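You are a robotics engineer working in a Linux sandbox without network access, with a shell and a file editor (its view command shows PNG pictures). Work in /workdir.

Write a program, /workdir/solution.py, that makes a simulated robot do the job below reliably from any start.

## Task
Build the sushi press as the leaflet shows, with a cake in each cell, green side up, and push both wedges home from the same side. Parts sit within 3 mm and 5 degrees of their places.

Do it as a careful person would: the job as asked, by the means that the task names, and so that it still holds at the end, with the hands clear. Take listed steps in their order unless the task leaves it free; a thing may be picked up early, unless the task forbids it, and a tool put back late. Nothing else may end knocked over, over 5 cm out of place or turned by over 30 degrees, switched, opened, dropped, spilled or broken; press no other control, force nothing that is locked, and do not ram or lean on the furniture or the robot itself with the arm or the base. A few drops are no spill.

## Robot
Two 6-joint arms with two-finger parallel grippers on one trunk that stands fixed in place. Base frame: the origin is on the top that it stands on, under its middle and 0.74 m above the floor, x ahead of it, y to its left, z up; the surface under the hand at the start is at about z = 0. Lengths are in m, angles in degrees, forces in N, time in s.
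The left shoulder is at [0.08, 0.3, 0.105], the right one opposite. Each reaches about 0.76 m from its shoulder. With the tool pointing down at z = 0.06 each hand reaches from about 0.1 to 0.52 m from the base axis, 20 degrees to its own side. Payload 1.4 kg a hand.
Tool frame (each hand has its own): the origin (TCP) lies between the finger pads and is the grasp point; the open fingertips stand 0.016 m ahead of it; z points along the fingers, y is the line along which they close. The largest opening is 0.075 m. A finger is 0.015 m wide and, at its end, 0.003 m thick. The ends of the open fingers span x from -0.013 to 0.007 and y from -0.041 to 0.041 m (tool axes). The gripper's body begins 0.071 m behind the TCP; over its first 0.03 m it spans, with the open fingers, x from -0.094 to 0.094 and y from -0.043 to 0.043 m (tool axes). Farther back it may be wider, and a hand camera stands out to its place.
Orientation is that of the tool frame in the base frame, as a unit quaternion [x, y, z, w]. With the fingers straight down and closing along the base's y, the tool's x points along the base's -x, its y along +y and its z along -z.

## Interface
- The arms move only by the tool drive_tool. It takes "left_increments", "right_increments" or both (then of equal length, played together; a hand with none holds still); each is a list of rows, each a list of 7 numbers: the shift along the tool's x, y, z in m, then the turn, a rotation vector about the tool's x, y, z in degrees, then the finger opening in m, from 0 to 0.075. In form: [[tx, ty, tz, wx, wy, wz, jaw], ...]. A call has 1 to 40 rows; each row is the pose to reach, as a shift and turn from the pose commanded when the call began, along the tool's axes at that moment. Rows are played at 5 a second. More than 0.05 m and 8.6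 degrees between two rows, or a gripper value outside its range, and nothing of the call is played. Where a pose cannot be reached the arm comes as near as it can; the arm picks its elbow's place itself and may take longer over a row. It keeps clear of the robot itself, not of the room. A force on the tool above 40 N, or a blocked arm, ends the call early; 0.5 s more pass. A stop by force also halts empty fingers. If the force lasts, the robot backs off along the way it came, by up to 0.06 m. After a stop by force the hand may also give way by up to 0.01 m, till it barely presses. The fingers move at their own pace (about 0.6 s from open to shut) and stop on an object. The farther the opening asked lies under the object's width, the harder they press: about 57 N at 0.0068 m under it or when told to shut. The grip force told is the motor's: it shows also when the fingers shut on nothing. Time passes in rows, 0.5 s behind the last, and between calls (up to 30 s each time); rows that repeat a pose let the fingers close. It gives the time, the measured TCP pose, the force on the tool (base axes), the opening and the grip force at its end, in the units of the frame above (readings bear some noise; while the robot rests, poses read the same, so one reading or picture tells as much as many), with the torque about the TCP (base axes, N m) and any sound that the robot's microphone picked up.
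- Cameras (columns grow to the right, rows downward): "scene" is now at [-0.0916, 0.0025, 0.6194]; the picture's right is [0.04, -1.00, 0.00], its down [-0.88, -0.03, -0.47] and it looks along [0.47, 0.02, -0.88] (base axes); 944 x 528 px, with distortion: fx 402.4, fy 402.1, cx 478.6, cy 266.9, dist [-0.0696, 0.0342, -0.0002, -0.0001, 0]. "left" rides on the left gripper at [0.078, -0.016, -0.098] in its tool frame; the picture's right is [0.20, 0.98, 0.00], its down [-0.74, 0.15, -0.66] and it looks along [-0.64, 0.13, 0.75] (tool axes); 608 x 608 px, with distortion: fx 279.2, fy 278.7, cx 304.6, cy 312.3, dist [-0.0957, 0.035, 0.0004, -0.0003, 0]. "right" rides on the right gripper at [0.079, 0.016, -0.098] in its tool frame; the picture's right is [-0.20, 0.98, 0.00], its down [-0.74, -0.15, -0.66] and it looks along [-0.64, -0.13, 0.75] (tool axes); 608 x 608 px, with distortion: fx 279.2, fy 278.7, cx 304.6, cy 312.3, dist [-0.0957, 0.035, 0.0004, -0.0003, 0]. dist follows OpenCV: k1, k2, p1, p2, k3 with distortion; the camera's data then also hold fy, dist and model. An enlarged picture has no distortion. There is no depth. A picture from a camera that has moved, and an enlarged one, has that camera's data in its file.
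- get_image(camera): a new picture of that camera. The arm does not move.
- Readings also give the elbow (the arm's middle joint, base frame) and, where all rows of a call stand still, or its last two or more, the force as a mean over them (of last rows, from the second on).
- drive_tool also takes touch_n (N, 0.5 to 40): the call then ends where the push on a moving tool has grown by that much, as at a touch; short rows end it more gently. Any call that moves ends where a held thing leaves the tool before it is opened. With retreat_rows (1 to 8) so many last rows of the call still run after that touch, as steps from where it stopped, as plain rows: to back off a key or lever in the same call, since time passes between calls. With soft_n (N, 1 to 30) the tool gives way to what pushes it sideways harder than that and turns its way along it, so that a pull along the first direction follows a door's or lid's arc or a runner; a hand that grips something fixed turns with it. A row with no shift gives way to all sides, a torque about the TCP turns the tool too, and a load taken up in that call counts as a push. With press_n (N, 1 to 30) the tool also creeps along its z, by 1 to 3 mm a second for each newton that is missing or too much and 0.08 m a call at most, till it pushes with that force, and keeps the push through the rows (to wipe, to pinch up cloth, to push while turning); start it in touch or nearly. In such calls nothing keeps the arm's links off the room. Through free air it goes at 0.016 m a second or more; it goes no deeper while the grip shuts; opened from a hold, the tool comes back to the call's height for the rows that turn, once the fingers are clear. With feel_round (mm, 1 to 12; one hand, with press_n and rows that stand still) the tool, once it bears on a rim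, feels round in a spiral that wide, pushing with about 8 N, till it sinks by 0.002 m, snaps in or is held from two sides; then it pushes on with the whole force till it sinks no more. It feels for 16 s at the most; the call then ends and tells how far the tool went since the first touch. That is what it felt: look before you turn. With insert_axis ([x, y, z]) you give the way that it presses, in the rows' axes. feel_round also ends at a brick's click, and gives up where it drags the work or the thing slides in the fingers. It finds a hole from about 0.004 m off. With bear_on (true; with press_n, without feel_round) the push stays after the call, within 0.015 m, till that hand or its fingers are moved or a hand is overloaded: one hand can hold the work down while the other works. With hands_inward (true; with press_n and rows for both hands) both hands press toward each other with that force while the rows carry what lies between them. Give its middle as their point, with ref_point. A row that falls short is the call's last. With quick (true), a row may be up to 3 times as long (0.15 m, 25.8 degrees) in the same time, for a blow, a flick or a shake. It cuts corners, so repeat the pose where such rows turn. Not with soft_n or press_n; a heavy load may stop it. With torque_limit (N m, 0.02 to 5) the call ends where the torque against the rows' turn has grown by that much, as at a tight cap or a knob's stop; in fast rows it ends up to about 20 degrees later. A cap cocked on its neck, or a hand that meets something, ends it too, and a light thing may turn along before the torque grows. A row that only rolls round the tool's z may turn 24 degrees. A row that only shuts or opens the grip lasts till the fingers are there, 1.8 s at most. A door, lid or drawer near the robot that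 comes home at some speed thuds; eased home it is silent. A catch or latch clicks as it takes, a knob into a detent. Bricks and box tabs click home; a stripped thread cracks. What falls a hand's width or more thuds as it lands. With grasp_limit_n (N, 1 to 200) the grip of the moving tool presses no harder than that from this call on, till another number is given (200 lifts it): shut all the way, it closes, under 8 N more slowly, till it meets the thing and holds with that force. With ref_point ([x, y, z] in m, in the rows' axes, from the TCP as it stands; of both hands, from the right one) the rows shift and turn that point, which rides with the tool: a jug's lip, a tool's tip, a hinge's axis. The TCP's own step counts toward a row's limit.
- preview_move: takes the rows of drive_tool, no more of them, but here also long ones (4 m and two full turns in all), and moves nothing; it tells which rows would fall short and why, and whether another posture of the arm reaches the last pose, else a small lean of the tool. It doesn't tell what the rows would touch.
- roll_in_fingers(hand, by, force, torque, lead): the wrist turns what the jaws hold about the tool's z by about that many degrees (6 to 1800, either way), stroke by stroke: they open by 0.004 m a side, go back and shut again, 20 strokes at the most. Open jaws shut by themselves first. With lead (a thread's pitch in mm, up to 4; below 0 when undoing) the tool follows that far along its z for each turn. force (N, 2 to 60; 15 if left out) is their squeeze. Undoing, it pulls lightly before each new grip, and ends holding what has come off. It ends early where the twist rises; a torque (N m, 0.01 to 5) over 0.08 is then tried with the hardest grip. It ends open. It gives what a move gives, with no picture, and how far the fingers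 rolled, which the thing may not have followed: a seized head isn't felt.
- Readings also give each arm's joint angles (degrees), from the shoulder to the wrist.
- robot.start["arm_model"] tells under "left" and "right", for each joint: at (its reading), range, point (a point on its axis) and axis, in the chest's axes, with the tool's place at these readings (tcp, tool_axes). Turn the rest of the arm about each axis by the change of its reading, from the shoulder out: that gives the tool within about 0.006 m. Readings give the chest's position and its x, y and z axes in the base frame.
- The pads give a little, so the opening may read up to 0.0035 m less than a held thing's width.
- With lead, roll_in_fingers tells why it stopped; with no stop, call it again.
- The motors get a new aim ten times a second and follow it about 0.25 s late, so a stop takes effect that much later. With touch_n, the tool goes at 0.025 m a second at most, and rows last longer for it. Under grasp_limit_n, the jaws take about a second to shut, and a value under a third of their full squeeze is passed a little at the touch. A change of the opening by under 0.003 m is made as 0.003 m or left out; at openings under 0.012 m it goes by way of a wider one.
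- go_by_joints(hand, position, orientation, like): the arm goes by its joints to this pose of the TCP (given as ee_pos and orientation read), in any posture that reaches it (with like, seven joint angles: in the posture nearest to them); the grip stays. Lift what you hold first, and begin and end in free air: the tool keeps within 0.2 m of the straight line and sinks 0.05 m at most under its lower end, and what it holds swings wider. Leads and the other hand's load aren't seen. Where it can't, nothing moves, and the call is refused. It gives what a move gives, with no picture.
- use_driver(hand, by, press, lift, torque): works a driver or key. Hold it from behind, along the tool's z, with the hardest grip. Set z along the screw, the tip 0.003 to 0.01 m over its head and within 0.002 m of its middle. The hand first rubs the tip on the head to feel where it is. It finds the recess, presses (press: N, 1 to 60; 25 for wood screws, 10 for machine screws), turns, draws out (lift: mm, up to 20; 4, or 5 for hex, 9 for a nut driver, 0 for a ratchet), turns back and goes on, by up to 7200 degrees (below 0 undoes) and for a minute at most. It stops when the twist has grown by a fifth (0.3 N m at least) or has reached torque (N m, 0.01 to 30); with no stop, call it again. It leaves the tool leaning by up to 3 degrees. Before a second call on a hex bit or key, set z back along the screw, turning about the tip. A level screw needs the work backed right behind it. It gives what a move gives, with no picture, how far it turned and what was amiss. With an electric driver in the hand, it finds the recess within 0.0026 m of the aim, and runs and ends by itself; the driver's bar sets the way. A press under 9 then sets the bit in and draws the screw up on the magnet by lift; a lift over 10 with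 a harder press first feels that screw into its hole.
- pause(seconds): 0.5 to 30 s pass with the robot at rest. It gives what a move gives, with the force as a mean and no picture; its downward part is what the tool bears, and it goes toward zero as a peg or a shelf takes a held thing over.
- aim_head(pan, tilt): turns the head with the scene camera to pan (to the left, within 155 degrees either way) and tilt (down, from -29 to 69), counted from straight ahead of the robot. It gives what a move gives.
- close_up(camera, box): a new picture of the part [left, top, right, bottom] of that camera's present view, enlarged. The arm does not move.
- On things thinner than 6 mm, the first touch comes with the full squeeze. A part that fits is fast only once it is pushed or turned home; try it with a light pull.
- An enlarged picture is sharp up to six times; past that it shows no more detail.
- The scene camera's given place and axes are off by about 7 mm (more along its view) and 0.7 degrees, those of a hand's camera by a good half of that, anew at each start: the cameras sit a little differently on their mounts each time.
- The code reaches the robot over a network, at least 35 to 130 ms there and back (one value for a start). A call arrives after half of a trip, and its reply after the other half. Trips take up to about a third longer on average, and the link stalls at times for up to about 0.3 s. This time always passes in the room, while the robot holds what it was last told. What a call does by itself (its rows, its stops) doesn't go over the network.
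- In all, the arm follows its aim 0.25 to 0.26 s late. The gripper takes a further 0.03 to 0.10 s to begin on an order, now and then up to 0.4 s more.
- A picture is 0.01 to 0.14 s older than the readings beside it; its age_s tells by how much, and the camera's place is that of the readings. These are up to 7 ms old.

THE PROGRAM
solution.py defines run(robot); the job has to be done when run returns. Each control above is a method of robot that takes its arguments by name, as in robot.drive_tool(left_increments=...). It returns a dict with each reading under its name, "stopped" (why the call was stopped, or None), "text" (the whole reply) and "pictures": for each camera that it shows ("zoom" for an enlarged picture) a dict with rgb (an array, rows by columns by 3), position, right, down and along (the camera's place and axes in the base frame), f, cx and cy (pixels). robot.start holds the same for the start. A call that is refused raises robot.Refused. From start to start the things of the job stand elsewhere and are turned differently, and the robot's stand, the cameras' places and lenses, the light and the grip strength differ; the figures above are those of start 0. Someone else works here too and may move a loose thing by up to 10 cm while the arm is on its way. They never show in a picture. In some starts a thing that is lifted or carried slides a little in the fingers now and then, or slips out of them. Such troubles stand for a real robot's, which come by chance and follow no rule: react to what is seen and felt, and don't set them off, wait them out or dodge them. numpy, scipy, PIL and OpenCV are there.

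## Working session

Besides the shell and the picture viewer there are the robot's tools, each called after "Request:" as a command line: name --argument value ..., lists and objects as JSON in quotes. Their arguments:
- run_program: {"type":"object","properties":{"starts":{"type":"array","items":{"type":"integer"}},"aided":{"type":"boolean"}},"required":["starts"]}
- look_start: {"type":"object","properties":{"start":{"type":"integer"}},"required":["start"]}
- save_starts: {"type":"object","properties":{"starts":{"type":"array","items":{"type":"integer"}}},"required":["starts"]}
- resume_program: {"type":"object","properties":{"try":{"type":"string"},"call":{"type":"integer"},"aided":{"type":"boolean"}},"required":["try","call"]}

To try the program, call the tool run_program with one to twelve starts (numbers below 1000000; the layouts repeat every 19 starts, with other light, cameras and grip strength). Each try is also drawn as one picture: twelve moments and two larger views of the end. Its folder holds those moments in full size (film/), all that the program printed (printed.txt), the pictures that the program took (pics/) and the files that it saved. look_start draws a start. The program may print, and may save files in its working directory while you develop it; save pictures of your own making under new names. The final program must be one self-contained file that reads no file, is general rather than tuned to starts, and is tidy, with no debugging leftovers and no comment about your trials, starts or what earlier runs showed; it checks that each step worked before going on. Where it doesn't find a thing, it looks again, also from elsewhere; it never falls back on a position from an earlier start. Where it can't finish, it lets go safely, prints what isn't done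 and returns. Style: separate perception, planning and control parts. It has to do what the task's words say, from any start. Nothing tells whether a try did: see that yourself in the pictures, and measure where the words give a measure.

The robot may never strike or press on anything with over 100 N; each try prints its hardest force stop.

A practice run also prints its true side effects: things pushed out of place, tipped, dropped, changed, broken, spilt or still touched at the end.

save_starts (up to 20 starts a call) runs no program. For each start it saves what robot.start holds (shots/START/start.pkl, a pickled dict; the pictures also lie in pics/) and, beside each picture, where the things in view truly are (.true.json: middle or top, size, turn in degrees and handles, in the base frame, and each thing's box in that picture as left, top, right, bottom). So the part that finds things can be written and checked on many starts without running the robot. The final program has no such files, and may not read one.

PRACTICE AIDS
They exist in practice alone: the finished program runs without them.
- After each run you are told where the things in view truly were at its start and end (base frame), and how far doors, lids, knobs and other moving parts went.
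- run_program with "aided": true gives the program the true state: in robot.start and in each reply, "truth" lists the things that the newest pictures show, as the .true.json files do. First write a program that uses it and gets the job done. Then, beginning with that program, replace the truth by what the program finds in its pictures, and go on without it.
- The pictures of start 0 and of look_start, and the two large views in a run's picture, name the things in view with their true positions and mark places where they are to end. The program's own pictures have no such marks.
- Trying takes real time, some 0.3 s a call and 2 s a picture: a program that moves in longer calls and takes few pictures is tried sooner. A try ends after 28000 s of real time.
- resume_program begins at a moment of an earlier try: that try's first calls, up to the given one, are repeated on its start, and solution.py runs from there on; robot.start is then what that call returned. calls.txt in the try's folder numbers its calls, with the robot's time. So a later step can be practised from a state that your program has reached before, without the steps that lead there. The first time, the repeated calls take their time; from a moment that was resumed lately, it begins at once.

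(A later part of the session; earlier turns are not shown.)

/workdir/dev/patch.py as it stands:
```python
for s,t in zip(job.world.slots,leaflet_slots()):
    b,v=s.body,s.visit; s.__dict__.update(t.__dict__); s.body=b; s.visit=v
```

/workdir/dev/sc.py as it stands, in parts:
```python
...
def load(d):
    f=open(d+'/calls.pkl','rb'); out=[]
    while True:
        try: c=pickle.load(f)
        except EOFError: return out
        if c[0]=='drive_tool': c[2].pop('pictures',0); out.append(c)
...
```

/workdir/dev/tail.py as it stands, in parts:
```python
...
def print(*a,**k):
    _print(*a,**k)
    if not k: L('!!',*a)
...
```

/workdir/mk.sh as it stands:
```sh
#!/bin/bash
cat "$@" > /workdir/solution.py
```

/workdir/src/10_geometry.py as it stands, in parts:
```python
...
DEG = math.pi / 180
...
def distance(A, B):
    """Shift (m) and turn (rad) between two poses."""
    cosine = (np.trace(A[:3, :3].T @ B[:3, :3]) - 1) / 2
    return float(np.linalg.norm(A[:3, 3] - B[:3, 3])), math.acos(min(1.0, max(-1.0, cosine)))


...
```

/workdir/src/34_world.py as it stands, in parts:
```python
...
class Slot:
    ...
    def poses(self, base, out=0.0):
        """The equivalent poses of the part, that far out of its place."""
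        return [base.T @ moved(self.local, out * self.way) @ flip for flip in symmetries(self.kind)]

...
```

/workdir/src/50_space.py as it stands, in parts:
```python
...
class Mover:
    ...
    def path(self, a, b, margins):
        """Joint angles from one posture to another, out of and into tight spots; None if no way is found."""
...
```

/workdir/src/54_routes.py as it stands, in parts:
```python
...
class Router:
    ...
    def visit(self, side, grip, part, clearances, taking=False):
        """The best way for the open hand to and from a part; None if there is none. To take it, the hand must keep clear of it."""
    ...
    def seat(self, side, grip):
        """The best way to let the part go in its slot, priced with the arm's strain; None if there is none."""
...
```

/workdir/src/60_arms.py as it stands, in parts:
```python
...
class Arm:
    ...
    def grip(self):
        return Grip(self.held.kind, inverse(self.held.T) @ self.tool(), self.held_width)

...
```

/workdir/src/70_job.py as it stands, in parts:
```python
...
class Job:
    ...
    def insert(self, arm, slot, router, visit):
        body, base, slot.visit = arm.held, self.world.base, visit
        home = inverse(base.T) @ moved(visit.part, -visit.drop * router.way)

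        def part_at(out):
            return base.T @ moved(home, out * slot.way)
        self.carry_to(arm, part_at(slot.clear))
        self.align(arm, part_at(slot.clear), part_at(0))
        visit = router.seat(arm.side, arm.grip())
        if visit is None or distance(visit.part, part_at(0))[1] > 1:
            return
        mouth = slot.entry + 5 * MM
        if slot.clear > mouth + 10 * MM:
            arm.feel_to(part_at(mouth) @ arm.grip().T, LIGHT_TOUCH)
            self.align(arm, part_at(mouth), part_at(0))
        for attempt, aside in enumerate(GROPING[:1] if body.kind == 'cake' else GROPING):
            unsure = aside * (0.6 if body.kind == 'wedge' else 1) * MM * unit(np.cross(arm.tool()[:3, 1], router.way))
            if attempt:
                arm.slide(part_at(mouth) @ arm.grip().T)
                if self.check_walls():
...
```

```bash
cd /workdir && echo "/workdir/runs/045_start29 172" > dev/resume.txt && python3 - <<'E'
import pickle
f=open('runs/045_start29/snaps.pkl','rb'); o=[]
while True:
    try: o.append(pickle.load(f)[:2])
    except EOFError: break
print([x for x in o if 150<x[0]<195])
E
cat src/54_routes.py
```

```text
[(152, 'fit_seated'), (153, 'fit_press'), (153, 'pick'), (162, 'fit_loose'), (163, 'pick'), (164, 'fit_loose'), (172, 'fit_held'), (172, 'put'), (177, 'fit_held'), (177, 'fit_press'), (180, 'fit_held'), (180, 'fit_press'), (184, 'fit_seated'), (185, 'fit_press'), (188, 'fit_seated'), (189, 'fit_press'), (189, 'pick'), (191, 'fit_loose')]

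# ======================================================================================
# Planning: the route of a part into its slot
# ======================================================================================
PARKED = {side: np.array([115 * s, 5, 5, 75, 0, 0]) * DEG for side, s in zip(SIDES, (1, -1))}
TIGHTEST, LOWEST, STEEPEST, FIRST_LIFT, RELAY_PRICE = 0.8 * MM, 1.3 * MM, 62 * DEG, 15 * MM, 4.0
TAKING_CLEARANCES = (1.3, 2.5, 4, 6, 9, 13)
CAMERA_CORNERS = MM * np.array([(x, y, z) for x, z in ((103, -81), (122, -104)) for y in (-40, 40)])
HAND_CORNERS = np.vstack([FINGERS[1].corners, FINGERS[-1].corners, PALM.corners, CAMERA_CORNERS])


def arm_nodes(calibration, q, jaw):
    links = calibration.links(q)
    return [Node(links[k], shape) for k, shape in LINKS.items()] + hand_nodes(links[-1], jaw, calibration.mount())


def tightness(gap):
    return 3 * max(0.0, 1 - gap / (6 * MM)) ** 2 if gap >= TIGHTEST else math.inf


def hand_bottom(T):
    return (T[..., 2, :3] @ HAND_CORNERS.T).min(-1) + T[..., 2, 3]


def strain(calibration, poses, *shifts):
    """A price for tool poses, and the same shifted, by their lean and how near they bring the joints to their ends."""
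    lean = np.arccos(np.clip(-poses[:, 2, 2], -1, 1))
    price, upright = np.full(len(poses), np.inf), lean < STEEPEST
    margin = np.min([joint_margin(calibration.rough_joints(pose(offset) @ poses[upright]))
                     for offset in (np.zeros(3),) + shifts], axis=0)
    price[upright] = np.where(margin > 2.5 * DEG, np.maximum(10 * DEG - margin, 0) / (4 * DEG), np.inf)
    return price + (lean / (50 * DEG)) ** 2


def finite_order(prices):
    order = np.argsort(prices, kind='stable')
    return order[np.isfinite(prices[order])]


class Visit:
    """A stop of a hand at a part: the part's pose, the jaws' opening, and the shift that takes the open hand clear."""

    def __init__(self, side, grip, part, jaw, away, cost):
        self.side, self.grip, self.part, self.jaw, self.away, self.cost = side, grip, part, jaw, away, cost
        self.T, self.drop = part @ grip.T, None


class Router:
    """Chooses the arm and the grip that bring one part into a slot, if need be by way of a rest on the table."""

    def __init__(self, world, calibrations, body, slot):
        self.world, self.calibrations, self.body, self.slot = world, calibrations, body, slot
        self.grips, self.grip_poses = grips_of(body.kind)
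        self.grip_costs = np.array([grip.cost for grip in self.grips])
        for T in body.failed_grips:
            self.grip_costs += 3 * np.exp(-np.linalg.norm((self.grip_poses - T) @ PAD[:, 3], axis=1) / (12 * MM))
        self.spaces = {side: Space(world.obstacles(without=body) + arm_nodes(calibrations[other], PARKED[other], WIDEST))
                       for side, other in (SIDES, SIDES[::-1])}
        self.way = world.base.T[:3, :3] @ slot.way
        self.seat_strains = {side: np.min([strain(calibrations[side], T @ self.grip_poses, (slot.clear - slot.drops[0]) * self.way)
                                           for T in slot.poses(world.base, slot.drops[0])], axis=0) for side in SIDES}
        self.seats, self.onwards = {}, {}

    def visit(self, side, grip, part, clearances, taking=False):
        """The best way for the open hand to and from a part; None if there is none. To take it, the hand must keep clear of it."""
        calibration, T, options = self.calibrations[side], part @ grip.T, []
        q = calibration.rough_joints(T)
        for clearance in clearances:
            jaw = min(grip.width + 2 * clearance * MM, WIDEST)
            own = grip.own_gap(jaw, calibration.mount())
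            if own < (TIGHTEST if taking else -1 * MM):
                continue
            mover = Mover(calibration, self.spaces[side], jaw)
            gap = mover.gap(q)
            if gap < TIGHTEST:
                break
            price = (1.0 if taking else 0.4) * tightness(max(own, TIGHTEST)) + max(TIGHTEST - own, 0) / MM
            options.append((price + tightness(gap) - 0.01 * clearance, price, gap, mover))
            if own > 8 * MM:
                break
        if not options:
            return None
        _, price, gap, mover = min(options, key=lambda option: option[0])
        height = max(apply(part, self.body.shape.corners)[:, 2].max() - hand_bottom(T) + 12 * MM, 25 * MM)
        best = None
        for away in (height * Z, min(height / -T[2, 2], 70 * MM) * -T[:3, 2]):
            least = min([gap] + [mover.gap(calibration.rough_joints(moved(T, share * away))) for share in (1, 0.6, 0.3)])
            if price + tightness(least) < (best.cost - 0.2 if best else math.inf):
                best = Visit(side, grip, part, mover.jaw, away, price + tightness(least))
            if least > gap - 0.5 * MM:
                break
        return best

    def take(self, side, grip, part):
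        return self.visit(side, grip, part, TAKING_CLEARANCES, taking=True)

    def seat(self, side, grip):
        """The best way to let the part go in its slot, priced with the arm's strain; None if there is none."""
        if (side, grip) not in self.seats:
            calibration, slot, best = self.calibrations[side], self.slot, None
            shut = Mover(calibration, self.spaces[side], grip.width)
            for drop in slot.drops:
                for part in slot.poses(self.world.base, drop):
                    T, out = part @ grip.T, (slot.clear - drop) * self.way
                    price = strain(calibration, T[None], out)[0] + (drop - slot.drops[0]) / (5 * MM)
                    visit = price < (best.cost if best else math.inf) and self.visit(side, grip, part, (1.8, 3, 5))
                    if visit:
                        coming = min(shut.gap(calibration.rough_joints(moved(T, share * out))) for share in (1, 0.5))
                        visit.cost, visit.drop = visit.cost + price + tightness(coming + 1 * MM), drop
                        best = visit if visit.cost < (best.cost if best else math.inf) else best
            self.seats[side, grip] = best
        return self.seats[side, grip]

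    def take_strains(self, side, part):
        poses = part @ self.grip_poses
        above = hand_bottom(poses) > apply(part, self.body.shape.corners)[:, 2].min()
        return np.where(above, strain(self.calibrations[side], poses, FIRST_LIFT * Z) + self.grip_costs, np.inf)

    def direct(self, part, patience=60):
        """The price and the first visit of the best route with no rest between."""
        rough = np.array([self.take_strains(side, part) for side in SIDES])
        total = rough + [self.seat_strains[side] for side in SIDES]
        best, chosen = math.inf, None
        for k, i in zip(*np.unravel_index(finite_order(total.ravel()), total.shape)):
            if total[k, i] > best - 0.5 or patience < 0:
                break
            patience -= 1 if chosen else 0.1
            take = self.take(SIDES[k], self.grips[i], part)
            seat = take and total[k, i] + take.cost < best and self.seat(SIDES[k], self.grips[i])
            if seat and rough[k, i] + take.cost + seat.cost < best:
                best, chosen = rough[k, i] + take.cost + seat.cost, take
        return best, chosen

    def _room(self, points):
        """How far points are from everything on the table."""
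        cell, corner = 5 * MM, self.world.zone()[:, 0]
        free = np.zeros(np.ceil(np.ptp(self.world.zone(), axis=1) / cell).astype(int), np.uint8)
        free[1:-1, 1:-1] = 1
        feet = [Node(pose(foot), LINKS[0]) for foot in ARM_FOOT.values()]
        for node in self.world.obstacles(without=self.body)[1:] + feet:
            for solid in node.shape.solids:
                outline = np.round((apply(node.T, solid.corners)[:, :2] - corner) / cell).astype(np.int32)
                cv2.fillConvexPoly(free, cv2.convexHull(np.ascontiguousarray(outline[:, ::-1])), 0)
        cells = np.clip(np.round((points[..., :2] - corner) / cell).astype(int), 0, np.array(free.shape) - 1)
        return cv2.distanceTransform(free, cv2.DIST_L2, 3)[cells[..., 0], cells[..., 1]] * cell

    def relays(self):
        """Poses in which the part could rest on the bare table, their prices, and a guess at the price from there on."""
        shape, (low, high) = self.body.shape, self.world.zone()[1]
        spots = [(x, y, 0) for x in np.arange(0.09, 0.5, 0.035) for y in np.arange(low + 0.12, high - 0.1, 0.05)]
        places = np.array([pose(spot) @ turn(Z, yaw) for spot in spots for yaw in np.arange(0, 360, 30) * DEG])
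        poses, prices, onwards = [], [], []
        for rest, turns in RESTS[self.body.kind]:
            T = lying(self.body.kind, rest)
            size = np.ptp(apply(T, shape.corners), axis=0)
            outline = apply(T, shape.face_points[:60]) @ np.swapaxes(places[:, :3, :3], 1, 2) + places[:, None, :3, 3]
            room = self._room(outline).min(1)
            here, room = places[room > 18 * MM] @ T, room[room > 18 * MM]
            onward = self._onward_guess(T, here)
            remote = np.linalg.norm(here[:, :2, 3] - (0.19, self.world.home[1] / 2), axis=1)
            stranded = 16 + 10 * turns + 15 * remote
            for flip in symmetries(self.body.kind):
                poses.append(here @ flip)
                prices.append(RELAY_PRICE + 0.25 * size[2] / size[:2].min() + 2 * np.maximum(1 - room / (45 * MM), 0) + 3 * remote)
                onwards.append(np.minimum(onward, stranded))
        poses, prices = np.concatenate(poses), np.concatenate(prices)
        for T in self.body.rested:
            alike = np.abs((poses[:, :3, :3] * T[:3, :3]).sum(1)).min(1) > math.cos(40 * DEG)
            prices = prices + 8 * (alike & (np.linalg.norm(poses[:, :3, 3] - T[:3, 3], axis=1) < 0.08))
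        return poses, prices, np.concatenate(onwards)

    def _onward_guess(self, rest, parts):
        """For parts that all lie as `rest` does: the price of the direct route, were nothing in the way of taking them."""
        held, guess = rest @ self.grip_poses, np.full(len(parts), np.inf)
        usable = (hand_bottom(held) > LOWEST) & (-held[:, 2, 2] > math.cos(STEEPEST))
        for side in SIDES:
            served = set()
            for i in finite_order(np.where(usable, self.grip_costs + self.seat_strains[side], np.inf))[:150]:
                grip = self.grips[i]
                if grip.attitude not in served and self.seat(side, grip):
                    served.add(grip.attitude)
                    price = grip.cost + self.seat(side, grip).cost
                    guess = np.minimum(guess, price + strain(self.calibrations[side], parts @ grip.T, 30 * MM * Z))
        return guess

    def relay_guesses(self, side, grip):
        poses, prices, onwards = self.relays
        usable = np.nonzero(poses[:, 2, :3] @ grip.T[:3, 2] < -math.cos(STEEPEST))[0]
        tools, guesses = poses[usable] @ grip.T, np.full(len(poses), np.inf)
        guesses[usable] = np.where(hand_bottom(tools) > LOWEST, strain(self.calibrations[side], tools, 30 * MM * Z), np.inf)
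        return guesses + prices + onwards

    def relay(self, side, grip, patience=8):
        """The price from here on and the visit that sets the held part down best."""
        poses, _, onwards = self.relays
        guesses, best, chosen = self.relay_guesses(side, grip), math.inf, None
        for j in finite_order(guesses):
            if guesses[j] > best - 1.5 or patience < 0:
                break
            patience -= 1 if chosen else 0.2
            put = self.visit(side, grip, poses[j], (1.8, 3, 5, 8))
            if put:
                if j not in self.onwards:
                    self.onwards[j] = min(self.direct(poses[j], 10)[0], onwards[j] + 5)
                price = guesses[j] - onwards[j] + put.cost + self.onwards[j]
                if price < best:
                    best, chosen = price, put
        return best, chosen

    def lay_aside(self, side, grip):
        """For a part that sits too askew in the fingers to be set down level: a visit that lowers it to the table as it is."""
        poses, prices, _ = self.relays
        for spot in poses[finite_order(prices)[::40][:60], :3, 3]:
            tool = frame(spot, -Z, unit(np.cross(-Z, ARM_FOOT[side] - spot)))
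            part = tool @ inverse(grip.T)
            part = moved(part, -min(apply(part, self.body.shape.corners)[:, 2].min(), hand_bottom(tool) - 4 * MM) * Z)
            roomy = self.spaces[side].gap([(moved(part, 12 * MM * Z), PART_CLOUDS[self.body.kind])]) > 10 * MM
            visit = roomy and self.visit(side, grip, part, (3, 5, 8))
            if visit:
                return visit
        return None

    def _relay_floors(self):
        """For each grip, the least that setting the part down and going on from there could cost."""
        poses, prices, onwards = self.relays
        floors = np.full(len(self.grips), np.inf)
        _, examples, attitudes = np.unique(poses[:, 2].round(4), return_index=True, return_inverse=True, axis=0)
        for attitude, example in enumerate(examples):
            tools = poses[example] @ self.grip_poses
            usable = (hand_bottom(tools) > LOWEST) & (-tools[:, 2, 2] > math.cos(STEEPEST))
            floors[usable] = np.minimum(floors[usable], (prices + onwards)[attitudes == attitude].min())
        return floors

    def by_relay(self):
        """The price and the first visit of the best route that has a rest between."""
        options, best, chosen, floors = [], math.inf, None, self._relay_floors()
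        for side in SIDES:
            rough, served = self.take_strains(side, self.body.T), {}
            for i in finite_order(rough + floors)[:600]:
                grip = self.grips[i]
                known = served.get(grip.attitude, (math.inf,))[0]
                take = rough[i] + floors[i] < known - 0.5 and self.take(side, grip, self.body.T)
                if take and rough[i] + floors[i] + take.cost < known:
                    served[grip.attitude] = rough[i] + floors[i] + take.cost, rough[i] + take.cost, take
            options += [(price + self.relay_guesses(side, take.grip).min(initial=math.inf), price, take)
                        for _, price, take in served.values()]
        for guess, price, take in sorted(options, key=lambda option: option[0])[:5]:
            if guess < best - 1.5:
                total = price + self.relay(take.side, take.grip)[0]
                best, chosen = (total, take) if total < best else (best, chosen)
        return best, chosen

    def improvise(self):
        """For a part that no listed grip takes well: varies the grips, skewing them too, till one has room."""
        rng, part, ranked = np.random.default_rng(0), self.body.T, []
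        upright = [grip for grip in self.grips if (part @ grip.T)[2, 2] < -0.45]
        for scale, count in ((1.7, 1500), (1, 250), (0.7, 200), (0.5, 200), (0.3, 150), (0.2, 150)):
            parents = [(side, grip) for _, side, grip in ranked[:12]] or list(itertools.product(SIDES, upright))
            for i in rng.integers(len(parents), size=count):
                side, grip = parents[i][0], parents[i][1].varied(rng, scale)
                ranked.append((self._shortfall(side, grip), side, grip))
            ranked.sort(key=lambda entry: entry[0])
        takes = [(price, self.take(side, grip, part)) for price, side, grip in ranked[:30] if price < math.inf]
        return min(((price + take.cost, take) for price, take in takes if take), key=lambda t: t[0], default=(0, None))[1]

    def _shortfall(self, side, grip):
        """The price of taking the part with a grip, which goes on rising where the hand would collide."""
        calibration, T = self.calibrations[side], self.body.T @ grip.T
        price = grip.cost + strain(calibration, T[None], 2 * FIRST_LIFT * Z)[0]
        for clearance in TAKING_CLEARANCES if price < math.inf else ():
            jaw = min(grip.width + 2 * clearance * MM, WIDEST)
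            if grip.own_gap(jaw, calibration.mount()) > 2 * MM:
                gap = Mover(calibration, self.spaces[side], jaw).gap(calibration.rough_joints(T))
                return price + 2 * tightness(max(gap, TIGHTEST)) + max(TIGHTEST - gap, 0) / (0.4 * MM)
        return math.inf

    def guess(self):
        """A quick guess at the price of the route."""
        return min([3 * RELAY_PRICE] + [(self.take_strains(side, self.body.T) + self.seat_strains[side]).min() for side in SIDES])

    def next_visit(self, side, grip):
        """Where the held part goes: into the slot or, if that is too hard with this grip, onto the table."""
        seat = self.seat(side, grip)
        if seat and seat.cost < 2.5 * RELAY_PRICE:
            return seat
        price, put = self.relay(side, grip)
        return seat if seat and seat.cost < price else put or self.lay_aside(side, grip)


def choose_part(world, calibrations, slot):
    """The router of the loose part that is best for the slot, and the visit that takes it; None if none can be taken."""
    bodies = [body for body in world.loose() if body.kind == slot.kind]
    bodies = [body for body in bodies if world.on_press(body)] or bodies
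    slots = [slot] + [s for s in world.slots if s.kind == slot.kind and s is not slot and not s.body]
    routers = [[Router(world, calibrations, body, s) for s in slots] for body in bodies]
    guesses = [[router.guess() for router in row] for row in routers]
    order = sorted(itertools.permutations(range(len(bodies))), key=lambda p: sum(guesses[i][k] for k, i in enumerate(p)))
    for router in dict.fromkeys(routers[p[0]][0] for p in order if p):
        price, visit = router.direct(router.body.T)
        if price > 2.5 * RELAY_PRICE:
            price, visit = min((price, visit), router.by_relay(), key=lambda route: route[0])
        if visit is None or visit.cost > 3.5:
            rival = router.improvise()
            visit = rival if rival and (visit is None or rival.cost < visit.cost - 1) else visit
        if visit:
            return router, visit
    return None



def wedge_squeeze(world, calibrations, slot, further=0.0):
    """The visit in which one finger bears on the back of a post while the other pushes the wedge to its depth, or further.

    The opening then sets the depth, which the arm alone could not do as finely. The hand stands a little
    short, so that the finger behind the post is sure to touch it.
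    """
    base, visits = world.base.T, []
    home, away, space = base @ slot.local, 30 * MM * Z, Space(world.obstacles(without=slot.body))
    for lean, price in ((12, 0), (9, 1), (16, 1)):
        along, closing = apply(turn(X, lean * DEG), np.array([-Z, Y]))
        tip = np.array([slot.local[0, 3], POST_HALF[1] * MM, POST_SHOULDER * MM]) + 8 * MM * along
        jaw = (tip[1] - slot.local[1, 3] - SHAPES['wedge'].low[1] - further) / closing[1]
        pads = tip - (jaw / 2 + 1.3 * MM) * closing - 8 * MM * along
        for side, sign, sway in itertools.product(SIDES, (1, -1), (0, 15, -15, 30, -30)):
            T = base @ frame(pads, along, sign * closing) @ shift(z=4 * MM) @ turn(Y, sway * DEG) @ shift(z=-4 * MM) @ OFF_PAD
            cost = price + abs(sway) / 10 + strain(calibrations[side], T[None], away)[0]
            if cost < math.inf:
                cost += tightness(Mover(calibrations[side], space, WIDEST).gap(calibrations[side].rough_joints(T)))
            visits.append(Visit(side, Grip('wedge', inverse(home) @ T, jaw), home, WIDEST, away, cost))
    return min(visits, key=lambda visit: visit.cost)
```

Request:
resume_program --try "045_start29" --call 172 --aided true

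```text
start 29: the program ran to its end; ended at 1676 s after 751 calls; force stops 0; side effects: none; picture: runs/047_start29/film.png
truly, at the start (base frame, m): sushi press base middle [0.375, -0.14, 0.07], turned -90.0 degrees; long mould wall middle [0.265, 0.162, 0.03], turned -90.0 degrees; thick end wall middle [0.346, 0.386, 0.019], turned -3.0 degrees; thin divider middle [0.423, 0.192, 0.027], turned 0.0 degrees; long mould wall middle [0.323, 0.162, 0.03], turned -90.0 degrees; thick end wall middle [0.238, 0.159, 0.027], turned 95.0 degrees; thin divider middle [0.423, 0.132, 0.027], turned 0.0 degrees; knotweed sushi cake middle [0.221, -0.068, 0.015], turned 37.0 degrees; knotweed sushi cake middle [0.207, -0.251, 0.015], turned 107.0 degrees; knotweed sushi cake middle [0.074, -0.467, 0.015], turned 22.0 degrees; pressing lid middle [0.343, -0.404, 0.027], turned -90.0 degrees; cross bar middle [0.48, -0.62, 0.007], turned -145.0 degrees; wedge middle [0.43, -0.395, 0.018], turned -105.0 degrees; wedge middle [0.53, -0.299, 0.007], turned -83.0 degrees; sushi mould board middle [0.365, 0.162, 0.008], turned -90.0 degrees; sushi cake board middle [0.365, -0.442, 0.004], turned -90.0 degrees
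truly, at the end (base frame, m): sushi press base middle [0.375, -0.14, 0.07], turned -90.0 degrees; long mould wall middle [0.342, -0.14, 0.044], turned -90.0 degrees; thick end wall middle [0.375, -0.227, 0.047], turned 180.0 degrees; thin divider middle [0.375, -0.113, 0.047], turned 0.0 degrees; long mould wall middle [0.409, -0.141, 0.044], turned -90.0 degrees; thick end wall middle [0.375, -0.054, 0.047], turned 180.0 degrees; thin divider middle [0.376, -0.168, 0.047], turned 0.0 degrees; pressing lid middle [0.377, -0.141, 0.077], turned -90.0 degrees; cross bar middle [0.375, -0.14, 0.103], turned -90.0 degrees; wedge middle [0.371, -0.019, 0.12], turned -90.0 degrees; wedge middle [0.37, -0.262, 0.12], turned -91.0 degrees; blue tea bowl middle [0.027, -0.87, 0.023], turned -90.0 degrees; blue tea bowl middle [0.123, -0.838, 0.023], turned -90.0 degrees; sushi cake board middle [0.365, -0.442, 0.004], turned -90.0 degrees
truly, parts that move: door lever turns from 0 (shut) to 40 (open) degrees: -0 at the start, -0 to -0 on the way, -0 at the end
left end wall: a long wall does not show in its groove.
The near long wall has fallen over.
The press is built.
JUDGE OK wedges 0.2 -0.8
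```

```bash
cd /workdir && grep "!!\|PICK\|PUT" runs/047_start29/dev.txt | cut -c1-150 | head -30
```

```text
 116  385 #174 !! left end wall: a long wall does not show in its groove.
 131  400 #183 !! The near long wall has fallen over.
 174  442 #193 PICK near long wall right w44 tilt 1  jaw 52 g3.1 c1.5 drop None at [ 358.5 -139.    47.4] 
 187  463 #209 PUT right w44 tilt 0  jaw 60 g0.0 c0.1 drop None at [ 160.  -590.4   21. ]
 202  489 #222 PICK near long wall right w49 tilt 30 cam-high jaw 51 g3.3 c3.1 drop None at [ 133.5 -587.6   18.1] 
 213  506 #237 PUT right w49 tilt 60 cam-low jaw 52 g0.0 c2.5 drop 0.0 at [ 328.1 -140.1   68.3]
 235  534 #252 PICK left end wall left w10 tilt 30 cam-low jaw 28 g2.0 c0.0 drop None at [231.6 209.8  53.4] 
 252  571 #268 PUT left w10 tilt 30 cam-low jaw 20 g0.0 c2.6 drop 0.0 at [323.7 -53.5  69.9]
 273  597 #285 PICK right end wall right w10 tilt 0  jaw 28 g1.2 c0.0 drop None at [125.2 -72.9  46. ] 
 296  638 #305 PUT right w10 tilt 1  jaw 26 g0.0 c0.0 drop None at [ 175.  -148.5   46.3]
 311  661 #315 PICK right end wall right w10 tilt 0  jaw 28 g1.0 c0.0 drop None at [ 143.9 -131.9   43. ] 
 327  685 #331 PUT right w10 tilt 1  jaw 26 g0.0 c0.0 drop None at [167.9  23.7  42.4]
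 339  704 #340 PICK right end wall right w10 tilt 0  jaw 28 g1.2 c0.0 drop None at [168.5  25.7  46. ] 
 347  718 #354 PUT right w10 tilt 1  jaw 20 g0.0 c4.5 drop 0.004 at [ 391.6 -226.3   77.6]
 364  740 #370 PICK left divider left w6 tilt 30 cam-low jaw 24 g0.6 c0.0 drop None at [423.1 192.3  41.4] 
 380  777 #391 PUT left w6 tilt 30 cam-low jaw 16 g0.0 c0.4 drop 0.0 at [ 374.3 -112.1   62.8]
 399  804 #411 PICK right divider right w6 tilt 45 cam-low jaw 32 g0.6 c0.0 drop None at [421.8 132.1  41.2] 
 418  849 #432 PUT right w6 tilt 45 cam-low jaw 16 g0.0 c1.0 drop 0.0 at [ 373.4 -168.2   62.4]
 438  871 #447 PICK middle cake right w50 tilt 0  jaw 68 g1.6 c0.0 drop None at [ 206.5 -252.2   29.9] 
 459  914 #477 PUT right w50 tilt 1  jaw 60 g0.0 c1.2 drop 0.031 at [ 375.2 -139.6   88.5]
 479  936 #490 PICK left cake right w50 tilt 1  jaw 68 g1.6 c0.0 drop None at [222.9 -65.8  29.9] 
 494  961 #505 PUT right w50 tilt 1  jaw 60 g0.0 c1.0 drop 0.028 at [375.5 -82.4  86.2]
 515  979 #517 PICK right cake right w50 tilt 0  jaw 68 g1.6 c0.0 drop None at [  71.8 -466.7   30.3] 
 528 1004 #530 PUT right w50 tilt 1  jaw 60 g0.0 c0.8 drop 0.028 at [ 374.7 -195.1   87.1]
 540 1020 #538 PUT right w50 tilt 1  jaw 60 g0.0 c0.8 drop 0.028 at [ 374.1 -197.6   87.1]
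 551 1035 #545 PUT right w50 tilt 1  jaw 60 g0.0 c0.9 drop 0.028 at [ 374.8 -194.9   87.1]
 562 1050 #552 PUT right w50 tilt 2  jaw 60 g0.0 c0.9 drop 0.028 at [ 374.1 -197.7   87.1]
 572 1065 #559 PUT right w50 tilt 2  jaw 60 g0.0 c1.0 drop 0.028 at [ 374.9 -194.8   87.1]
 595 1088 #572 PICK lid right w16 tilt 0  jaw 42 g1.1 c0.0 drop None at [ 341.2 -403.    52.9] 
 609 1109 #585 PUT right w16 tilt 1  jaw 26 g0.0 c0.2 drop 0.0 at [ 375.3 -139.1  104. ]
```

```bash
cd /workdir && sed -n 528,572p runs/047_start29/dev.txt | cut -c1-190
```

```text
 932 1587 #873     press right True 0.68/493 cam moved [-0.2  0.2 -0.8  0.   0.  -0.1] mount [-0.7 -0.3 -2.3] sd [0.4 0.5 0.5]
 933 1587 #873     seated True 0.69/211 [-0.1  0.1 -0. ] TRUE [-0.   0.2  0.3] 0.6 deg err [-1.1 -0.  -0.3] yaw -90/-90 tilt 0/0
 938 1599 #876     press right True 0.70/505 cam moved [-4.  -0.7  0.7  0.4  0.4  0.5] mount [-0.9 -0.4 -2.3] sd [0.4 0.5 0.5]
 938 1599 #876     seated True 0.65/170 [  0.3 -11.7  -0.1] TRUE [  1.  -11.8   0.3] 7.7 deg err [ 0.8  0.6 -0.4] yaw -88/-87 tilt 7/8
 940 1601 #878     press right True 0.63/844 cam moved [-0.1 -0.5  0.5 -0.1 -0.1  0.1] mount [-1.  -0.4 -2.2] sd [0.4 0.5 0.5]
 941 1601 #879       drive right 5 [ 0.9  8.6 27.4] {'touch_n': 5.0} F [2.  1.6 1.2] w 75.1   
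 941 1604 #879     feel_to left 0.8 [-0.4  0.2  0.7] 0.1 deg
 943 1607 #882     shut {'grasp_limit_n': 15.0} w 59.8 N 0.0
 944 1608 #883     shut {'grasp_limit_n': 15.0} w 54.1 N 0.0
 944 1609 #884     shut {'grasp_limit_n': 15.0} w 51.0 N 0.0
 946 1612 #887     shut {'grasp_limit_n': 15.0} w 45.2 N 0.2
 950 1615 #891     check False 0.52/1627 [0. 0. 0. 0. 0. 0.]
 951 1615 #892     press right True 0.69/484 cam moved [ 1.9  0.5  0.2 -0.1 -0.1 -0.2] mount [-1.  -0.3 -2.2] sd [0.4 0.5 0.5]
 952 1615 #892     seated True 0.63/220 [ 0.2  0.8 -0.1] TRUE [-0.   1.2  0.3] 1.2 deg err [ 0.3 -0.4 -0.4] yaw -91/-90 tilt 1/0
 955 1627 #896       drive right 5 [ 7.7 -1.5 25.9] {'touch_n': 5.0} F [-1.  -0.3 -0.3] w 24.1   
 955 1629 #896     feel_to left 0.7 [-0.3 -0.7  0.1] 0.2 deg
 957 1632 #898     shut {'grasp_limit_n': 15.0} w 13.6 N 14.9
 962 1643 #905     press right True 0.64/814 cam moved [-0.6 -1.1  0.6  0.1 -0.1  0.1] mount [-1.  -0.3 -2.2] sd [0.4 0.5 0.5]
 962 1643 #906       drive right 5 [ 0.3  9.2 27.6] {'touch_n': 5.0} F [1.2 2.6 1.8] w 75.1   
 962 1646 #906     feel_to left 0.4 [-0.2 -0.3 -0.1] 0.3 deg
 963 1650 #909     shut {'grasp_limit_n': 15.0} w 59.8 N 0.1
 963 1651 #910     shut {'grasp_limit_n': 15.0} w 54.7 N 0.1
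 964 1653 #912     shut {'grasp_limit_n': 15.0} w 51.7 N 0.0
 965 1655 #914     shut {'grasp_limit_n': 15.0} w 45.6 N 0.4
 968 1658 #917     check False 0.54/1567 [0. 0. 0. 0. 0. 0.]
 969 1658 #918     press right True 0.70/494 cam moved [-0.1  0.6 -0.7  0.  -0.1  0. ] mount [-1.  -0.3 -2.2] sd [0.4 0.5 0.5]
 970 1658 #918     seated True 0.61/223 [ 0.6 -0.2 -0.1] TRUE [1.  0.2 0.3] 1.3 deg err [ 0.2  0.3 -0.4] yaw -91/-90 tilt 1/0
 974 1669 #921     press right True 0.67/487 cam moved [ 0.6 -0.2 -0.7  0.   0.2 -0.2] mount [-1.  -0.4 -2.3] sd [0.4 0.5 0.5]
 974 1669 #921     seated True 0.68/205 [-0.1 -0.4  0. ] TRUE [-0.  -0.8  0.3] 0.3 deg err [-0.7 -0.1 -0.2] yaw -90/-91 tilt 0/0
 976 1676 #922 !! The press is built.
 976 1676 #922 end
 977 1676 #923 !! JUDGE OK wedges 0.2 -0.8 
```

```bash
cd /workdir && cat src/60_arms.py
```

```text
# ======================================================================================
# Control: the arms
# ======================================================================================
ROW_SHIFT, ROW_TURN, LEG_ROWS = 40 * MM, 8 * DEG, 18
LIGHT_TOUCH, FIRM_TOUCH, SURE_TOUCH = 5.0, 8.0, 12.0
SQUEEZE, GENTLE_SQUEEZE = 40.0, 15.0


class Trouble(Exception):
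    """A step did not work."""


class Rig:
    """The robot and its latest readings."""

    def __init__(self, robot):
        self.robot, self.readings = robot, dict(robot.start)

    def call(self, control, **arguments):
        try:
            reply = getattr(self.robot, control)(**arguments)
        except self.robot.Refused as refusal:
            raise Trouble(f'{control} was refused: {refusal}') from None
        self.readings.update(reply)
        return reply


def least_width(kind, width):
    """The least opening that the fingers read while they hold a part that wide."""
    return width - (13 * MM if kind == 'cake' else max(3.5 * MM, 0.12 * width))


def legs(side, path):
    """Cuts a path of joint angles at its corners into legs of tool poses, each of which sets off and ends gently."""
    qs = [path[0]]
    for a, b in zip(path, path[1:]):
        count = math.ceil(travel(a, b) / (10 * MM) - 1e-6)
        qs += [a + (b - a) * (i + 1) / count for i in range(count)]
    poses, steps = [tool_pose(side, q) for q in qs], np.diff(qs, axis=0)
    rows = np.cumsum([0] + [max(*np.divide(distance(A, B), (ROW_SHIFT, ROW_TURN)), np.abs(step).max() / ROW_TURN)
                            for A, B, step in zip(poses, poses[1:], steps)])
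    corners = [i + 1 for i, (u, v) in enumerate(zip(steps, steps[1:])) if unit(u) @ unit(v) < math.cos(25 * DEG)]
    ends = rows[[0] + corners + [-1]]
    for begin, end in zip(ends, ends[1:]):
        cuts = np.linspace(begin, end, math.ceil((end - begin) / LEG_ROWS) + 1)
        for first, last in zip(cuts, cuts[1:]):
            shares = np.linspace(0, 1, math.ceil(1.5 * (last - first)) + 3)[1:]
            stations = first + (last - first) * shares ** 2 * (3 - 2 * shares)
            yield [tool_pose(side, q) for q in np.transpose([np.interp(stations, rows, joint) for joint in np.transpose(qs)])]


class Arm:
    """One arm: where it reads that it is, where it truly is, what it holds, and its moves."""

    def __init__(self, rig, side):
        self.rig, self.side, self.jaw = rig, side, WIDEST
        self.calibration = Calibration(side, inverse(self._told_tool()) @ told_pose(rig.robot.start['pictures'][side]))
        self.camera, self.calibrated = Node(np.eye(4)), False
        self.held, self.held_width, self.held_at = None, 0.0, None
        self.update(self._told_tool())
        self.command, self.free_moves = self.reading, 0

    def _told_tool(self):
        readings = self.rig.readings
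        return pose(readings[f'{self.side}_ee_pos'], Rotation.from_quat(readings[f'{self.side}_orientation']).as_matrix())

    def update(self, reading):
        self.reading, self.q = reading, joint_angles(self.side, reading)
        self.camera.T = self.calibration.tool(self.q) @ self.calibration.mount()

    def tool(self):
        return self.camera.T @ inverse(self.calibration.mount())

    def width(self):
        return self.rig.readings[f'{self.side}_gripper_width']

    def grip(self):
        return Grip(self.held.kind, inverse(self.held.T) @ self.tool(), self.held_width)

    def nodes(self):
        return arm_nodes(self.calibration, self.q, self.width())

    def mover(self, space):
        load = self.held and (inverse(self.tool()) @ self.held.T, PART_CLOUDS[self.held.kind])
        return Mover(self.calibration, space, max(self.jaw, self.width()), load)

    def drive(self, poses, **options):
        """Plays tool poses as the arm would read them; gives the reason if it was stopped.

        Rows count from the pose last commanded, which is never told: the readings scatter round it, so it is averaged.
        """
        twists = [to_twist(inverse(self.command) @ T) for T in poses]
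        rows = [[*map(float, v[:3]), *map(float, v[3:] / DEG), float(self.jaw)] for v in twists]
        stopped = self.rig.call('drive_tool', **{f'{self.side}_increments': rows}, **options)['stopped']
        self.update(self._told_tool())
        missed = distance(poses[-1], self.reading)[0]
        if stopped or missed > 6 * MM:
            self.command, self.free_moves = self.reading, 0
        elif np.abs(twists).max() > 1e-4:
            self.free_moves += 1
            self.command = blend(poses[-1], self.reading, max(0.45 if missed > 1.8 * MM else 0.12, 1 / (self.free_moves + 1)))
        if stopped and self.held and 'left the tool' in stopped:
            return self.drive([self.command]) or stopped
        if self.has_lost_hold():
            raise Trouble(f'the {self.held.kind} has slipped from the fingers')
        return stopped

    def follow(self, path):
        for leg in legs(self.side, path):
            stopped = self.drive(leg)
            if stopped:
                raise Trouble(f'the {self.side} arm was stopped: {stopped}')

    def slide(self, T, **options):
        """Moves the tool straight to a true pose; gives the reason if it was stopped."""
        q = self.calibration.joints(T)
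        if joint_margin(q) < -1.5 * DEG:
            raise Trouble(f'a pose is beyond the reach of the {self.side} arm')
        goal = tool_pose(self.side, q)
        length, angle = distance(self.command, goal)
        return self.drive(line(self.command, goal, max(8 * MM, length / 38), max(3 * DEG, angle / 38)) + [goal], **options)

    def feel_to(self, T, force):
        """Slides toward a pose till it is there or something is in the way; gives the distance left.

        The joints' friction can feel like a touch, so after each stop it goes on more firmly.
        """
        left = distance(self.tool(), T)[0]
        for _ in range(8):
            stopped, before = self.slide(T, touch_n=force), left
            left = distance(self.tool(), T)[0]
            if not stopped or left < 1 * MM or (before - left < 1 * MM and force >= SURE_TOUCH):
                break
            force = min(1.6 * force, 1.4 * SURE_TOUCH)
        return left

    def set_jaw(self, jaw, **options):
        self.jaw = jaw
        for _ in range(5):
            before = self.width()
            self.drive([self.command], **options)
            if abs(self.width() - jaw) < 1 * MM or abs(self.width() - before) < 0.4 * MM:
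                break

    def shut_softly(self, width):
        """Grips a cake. The least squeeze, which leaves no dent, varies; a feeble grip is let go and taken anew."""
        opening = self.jaw
        for attempt, (squeeze, share) in enumerate([(1.0, 0.9)] + [(1.5, 0.9)] * 4 + [(2.0, 0.9)] * 4 + [(2.0, 0.94)] * 4, 1):
            self.set_jaw(0.0, grasp_limit_n=squeeze)
            if self.width() < share * width:
                return
            self.set_jaw(opening - attempt % 3 * MM)

    def take_hold(self, body, grip):
        """Notes that a body sits in the fingers. Their pads have centred it and turned it square to them."""
        pads, planned = inverse(body.T) @ self.tool() @ PAD, grip.square @ PAD
        closing = planned[:3, 1]
        squared = frame(pads[:3, 3] + closing * (closing @ (planned - pads)[:3, 3]),
                        pads[:3, 2] - closing * (closing @ pads[:3, 2]), closing)
        body.T = self.tool() @ PAD @ inverse(squared)
        body.ride_on(self.camera)
        self.held, self.held_width, self.held_at = body, grip.width, body.local

    def has_lost_hold(self):
        return self.held is not None and self.width() < least_width(self.held.kind, self.held_width)

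    def part_with(self):
        """Notes that the held body no longer rides in the fingers; gives it."""
        body, self.held = self.held, None
        body.ride_on(None)
        body.shape, body.grain = SHAPES[body.kind], None
        return body

    def let_go(self, jaw):
        self.part_with()
        self.set_jaw(jaw)
```

```bash
cd /workdir && awk '{n=substr($3,2)+0} n>=530 && n<=566' runs/047_start29/dev.txt | cut -c1-190 | head -50; cat src/52_grips.py
```

```text
 528 1004 #530     check False 0.61/2393 [0. 0. 0. 0. 0. 0.]
 528 1004 #530 PUT right w50 tilt 1  jaw 60 g0.0 c0.8 drop 0.028 at [ 374.7 -195.1   87.1]
 536 1018 #536     held True 0.73/181 moved [ 0.1  0.1 -0.1 -0.4 -0.5 -0.5] w 44.9 err [-1.5  2.  -1.6] yaw -90/89 tilt 1/1
 537 1018 #536     press right True 0.63/610 cam moved [ 0.6 -1.6 -1.  -0.3 -0.1  0. ] mount [-0.2  0.  -1.9] sd [0.5 0.5 0.5]
 538 1018 #537       drive right 2 [-1.4 -0.7  0.3] {'touch_n': 8.0} F [-1.1 -0.6 -1.7] w 44.9   
 538 1020 #537     feel_to left 0.4 [-0.1  0.4 -0.2] 0.4 deg
 540 1020 #538     check False 0.58/2029 [0. 0. 0. 0. 0. 0.]
 540 1020 #538 PUT right w50 tilt 1  jaw 60 g0.0 c0.8 drop 0.028 at [ 374.1 -197.6   87.1]
 548 1033 #543     held True 0.69/183 moved [-0.1  0.  -0.1 -0.1  0.4  0. ] w 44.9 err [-1.  -1.3 -0.9] yaw 90/-91 tilt 0/2
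 548 1033 #543     press right True 0.62/584 cam moved [-0.5 -0.7 -0.1 -0.1  0.3 -0.1] mount [-0.3 -0.1 -1.9] sd [0.4 0.5 0.5]
 549 1033 #544       drive right 2 [-0.4 -0.   0.7] {'touch_n': 8.0} F [ 0.6 -0.1  0.6] w 44.9   
 549 1035 #544     feel_to left 0.3 [ 0.2 -0.   0.3] 0.4 deg
 551 1035 #545     check False 0.59/2135 [0. 0. 0. 0. 0. 0.]
 551 1035 #545 PUT right w50 tilt 1  jaw 60 g0.0 c0.9 drop 0.028 at [ 374.8 -194.9   87.1]
 558 1048 #550     held True 0.72/181 moved [ 0.2  0.1 -0.  -0.5 -0.1 -0.2] w 44.9 err [-2.   1.7 -1.3] yaw -90/89 tilt 1/1
 559 1048 #550     press right True 0.62/586 cam moved [ 0.3 -0.8 -0.7 -0.2 -0.1  0. ] mount [-0.3 -0.2 -1.9] sd [0.5 0.5 0.5]
 560 1048 #551       drive right 2 [-0.9 -0.1  0.2] {'touch_n': 8.0} F [ 0.3  0.5 -0.4] w 44.9   
 560 1050 #551     feel_to left 1.4 [ 0.6  0.3 -1.2] 0.2 deg
 562 1050 #552     check False 0.58/2024 [0. 0. 0. 0. 0. 0.]
 562 1050 #552 PUT right w50 tilt 2  jaw 60 g0.0 c0.9 drop 0.028 at [ 374.1 -197.7   87.1]
 569 1063 #557     held True 0.68/182 moved [-0.1 -0.  -0.1 -0.1  0.3 -0.1] w 44.9 err [-0.1  0.  -0.7] yaw 90/-91 tilt 1/2
 570 1063 #557     press right True 0.63/578 cam moved [-0.2 -0.7  0.4 -0.1  0.2 -0.1] mount [-0.3 -0.3 -1.9] sd [0.5 0.5 0.5]
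 571 1063 #558       drive right 2 [ 0.1 -0.1 -0.5] {'touch_n': 8.0} F [-2.6  0.5 -1.5] w 44.9   
 571 1065 #558     feel_to left 1.1 [-0.9  0.4 -0.5] 0.1 deg
 572 1065 #559     check False 0.59/2129 [0. 0. 0. 0. 0. 0.]
 572 1065 #559 PUT right w50 tilt 2  jaw 60 g0.0 c1.0 drop 0.028 at [ 374.9 -194.8   87.1]
 579 1078 #564     held True 0.74/185 moved [ 0.2 -0.1 -0.1  0.3 -0.4  0.2] w 44.9 err [-1.7  1.  -0.4] yaw -91/89 tilt 1/2
 580 1078 #564     press right True 0.63/601 cam moved [ 0.3 -0.6 -0.2 -0.2 -0.   0. ] mount [-0.3 -0.3 -1.9] sd [0.5 0.5 0.5]
 581 1078 #565       drive right 2 [-0.5 -0.   0.3] {'touch_n': 8.0} F [-0.6 -0.4 -0.4] w 44.9   
 581 1080 #565     feel_to left 0.9 [0.5 0.3 0.6] 0.4 deg
 582 1080 #566       drive right 3 [ 0.3  0.7 12.6] {'touch_n': 5.0} F [1.  0.3 0.2] w 44.9   
 582 1082 #566     feel_to left 1.1 [-0.5  0.9  0.3] 0.4 deg

# ======================================================================================
# Planning: ways to hold each kind of part
# ======================================================================================
WIDEST = 75 * MM
PAD = pose((1.5 * MM, 0, 8 * MM))
OFF_PAD = inverse(PAD)
PAD_SPACING = 2.0
PAD_POINTS = MM * np.array([(x, 0, z) for z in np.arange(-9, 16, PAD_SPACING)
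                            for x in np.arange(6, -18 + 0.875 * max(z, 0), -PAD_SPACING)])


def cross_wall_pinches(thickness):
    return [(1, thickness, 0, [(x, 0, 30) for x in (0, -8, 8, -16, 16, -46, 46)] + [(x, 0, 7) for x in (0, -14, 14)]),
            (2, 38, 0.5, [(x, 0, 19) for x in (0, -17, 17, -44, 44)]),
            (0, 54.8, 2, [(0, 0, 6)])]


# Pairs of opposite faces: their axis, their distance, a price for using them, and points midway between them (mm).
TAPERED = [(2, 11.5, 1.5, [(0, 12, 5.75)]), (2, 10.7, 1.5, [(0, 20, 5.35)])]
PINCHES = {'long wall': [(1, 10, 0, [(x, 0, z) for x in (0, -56, 56) for z in (36, 8)]),
                         (2, 44, 1, [(x, 0, 22) for x in (0, -56, 56)]),
                         (0, 48.8, 1, [(x, 0, 38) for x in (0, -56, 56)]),
                         (0, 11.4, 1, [(x, 0, 38) for x in (-97.3, 97.3)])],
           'end wall': cross_wall_pinches(10),
           'divider': cross_wall_pinches(6),
           'cake': [(1, 50, 0, [(x, 0, z) for x in (0, -13, 13) for z in (23, 8)]),
                    (0, 45, 0, [(0, y, z) for y in (0, -15, 15) for z in (23, 8)]),
                    (2, 29.8, 1, [(0, 0, 14.9), (0, -15, 14.9), (0, 15, 14.9), (-18, 0, 14.9), (18, 0, 14.9)])],
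           'lid': [(1, 15.8, 0, [(x, 0, 35) for x in (0, -25, 25, -50, 50)]),
                   (1, 29.6, 0.5, [(x, 0, 25) for x in (0, -40, 40, -72, 72)]),
                   (1, 54.4, 1, [(x, 0, 9) for x in (0, -56, 56)]),
                   (2, 38, 1, [(x, 0, 19) for x in (0, -50, 50)]),
                   (0, 48.8, 1, [(0, y, 8) for y in (-20, 20)])],
           'bar': [(1, 30, 0, [(x, 0, 8) for x in (0, -20, 20, -40, 40, -65, 65, -90, 90)]),
                   (2, 14, 1, [(x, y, 7) for x in (0, -50, 50) for y in (-8, 8)])],
           'wedge': [(0, 13.8, 0, [(0, y, z) for y in (-19, -24) for z in (11, 15)]),
                     (2, 19.9, 0, [(0, -19, 9.95)]),
                     (0, 8, 1, [(0, 4, 7), (0, 18, 6)]),
                     (1, 60, 1, [(0, 0, 5)])] + TAPERED}


class Grip:
    """The tool's pose in a part's frame, and the part's width between the pads."""

    def __init__(self, kind, T, width):
        self.kind, self.T, self.width, self.gaps = kind, T, width, {}

    def own_gap(self, jaw, mount):
        """The gap between the opened hand and the part itself."""
        if jaw not in self.gaps:
            self.gaps[jaw] = PART_SPACES[self.kind].gap(hand_clouds(self.T, jaw, mount))
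        return self.gaps[jaw]


class Pinch(Grip):
    """A planned grip on a pair of faces, with a price for how poorly it holds.

    A cake, which bears only a light squeeze, asks for more of the pads and for a grip nearer its middle.
    The hand may come askew (lean and twist, about its x and z); the part then turns as the pads close, into `square`.
    """

    def __init__(self, kind, faces, square, askew=(0.0, 0.0)):
        axis, width, price = faces[:3]
        super().__init__(kind, square @ PAD @ turn(X, askew[0]) @ turn(Z, askew[1]) @ OFF_PAD if any(askew) else square, width * MM)
        self.faces, self.square, self.askew = faces, square, np.array(askew)
        self.flush = not any(askew) and faces not in TAPERED
        self.attitude = tuple(np.round(square[:3, 1:3].ravel(), 2))
        shape, points = SHAPES[kind], apply(self.T, PAD_POINTS)
        closing = self.T[:3, 1] / self.T[axis, 1]
        points = points + np.outer(square[axis, 3] - points[:, axis], closing)
        inset = (width / 2 - 1.2) * MM * closing
        held = points[(shape.material_at(points + inset) >= 0) & (shape.material_at(points - inset) >= 0)]
        area, self.cost = len(held) * PAD_SPACING ** 2, math.inf
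        if area >= 24 and np.abs(askew).max() < 38 * DEG:
            lever = np.linalg.norm(held.mean(0) - shape.face_points.mean(0))
            good_area, good_lever = (300, 11 * MM) if kind == 'cake' else (110, 45 * MM)
            self.cost = (price + max(good_area / area, 0.5) + (lever / good_lever) ** 2
                         + (askew[0] / (20 * DEG)) ** 2 + (askew[1] * shape.radius / (15 * MM)) ** 2)

    def varied(self, rng, scale):
        x, z, spin, lean, twist = rng.normal(size=5) * scale * (5 * MM, 2 * MM, 7 * DEG, 10 * DEG, 12 * DEG)
        return Pinch(self.kind, self.faces, self.square @ PAD @ shift(x, 0, z) @ turn(Y, spin) @ OFF_PAD, self.askew + (lean, twist))


@functools.cache
def grips_of(kind):
    """The square grips of a kind of part in which the pads cover enough of it, and their poses as one array."""
    grips = []
    for faces in PINCHES[kind]:
        y, u, v = np.roll(np.eye(3), -faces[0], 0)
        for anchor, angle, depth in itertools.product(faces[3], np.arange(0, 360, 15) * DEG, (-8, -5, -2, 1, 4)):
            z = math.cos(angle) * u + math.sin(angle) * v
            grips += [Pinch(kind, faces, frame((np.array(anchor) + depth * z) * MM, z, closing) @ OFF_PAD) for closing in (y, -y)]
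    grips = [grip for grip in grips if grip.cost < math.inf]
    return grips, np.array([grip.T for grip in grips])


PART_SPACES = {kind: Space([Node(np.eye(4), SHAPES[kind])]) for kind in PINCHES}
PART_CLOUDS = {kind: Cloud(skin(SHAPES[kind].solids, 6 * MM)) for kind in PINCHES}
```

```bash
cd /workdir && python3 - <<'E'
import sys; sys.path.insert(0,'dev'); from ed import *
sub('src/54_routes.py','''    def seat(self, side, grip):
        """The best way to let the part go in its slot, priced with the arm's strain; None if there is none."""
''','''    def seat(self, side, grip, like=None):
        """The best way to let the part go in its slot, priced with the arm's strain; None if there is none.

        With `like`, only the way round that this pose has is thought of.
        """
''','''                for part in slot.poses(self.world.base, drop):
                    T, out''','''                for part in slot.poses(self.world.base, drop):
                    if like is not None and distance(part, like)[1] > 45 * DEG:
                        continue
                    T, out''','''    return None



def wedge_squeeze''','''    return None


def wedge_squeeze''')
sub('src/70_job.py','''        visit = router.seat(arm.side, arm.grip())
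        if visit is None or distance(visit.part, part_at(0))[1] > 1:
            return
''','''        visit = router.seat(arm.side, arm.grip(), part_at(0))
        if visit is None or visit.cost > slot.visit.cost + 2.5:
            return
''')
E
./mk.sh src/*.py dev/tail.py && python3 -c "import solution"
```

```text
(no output)
```

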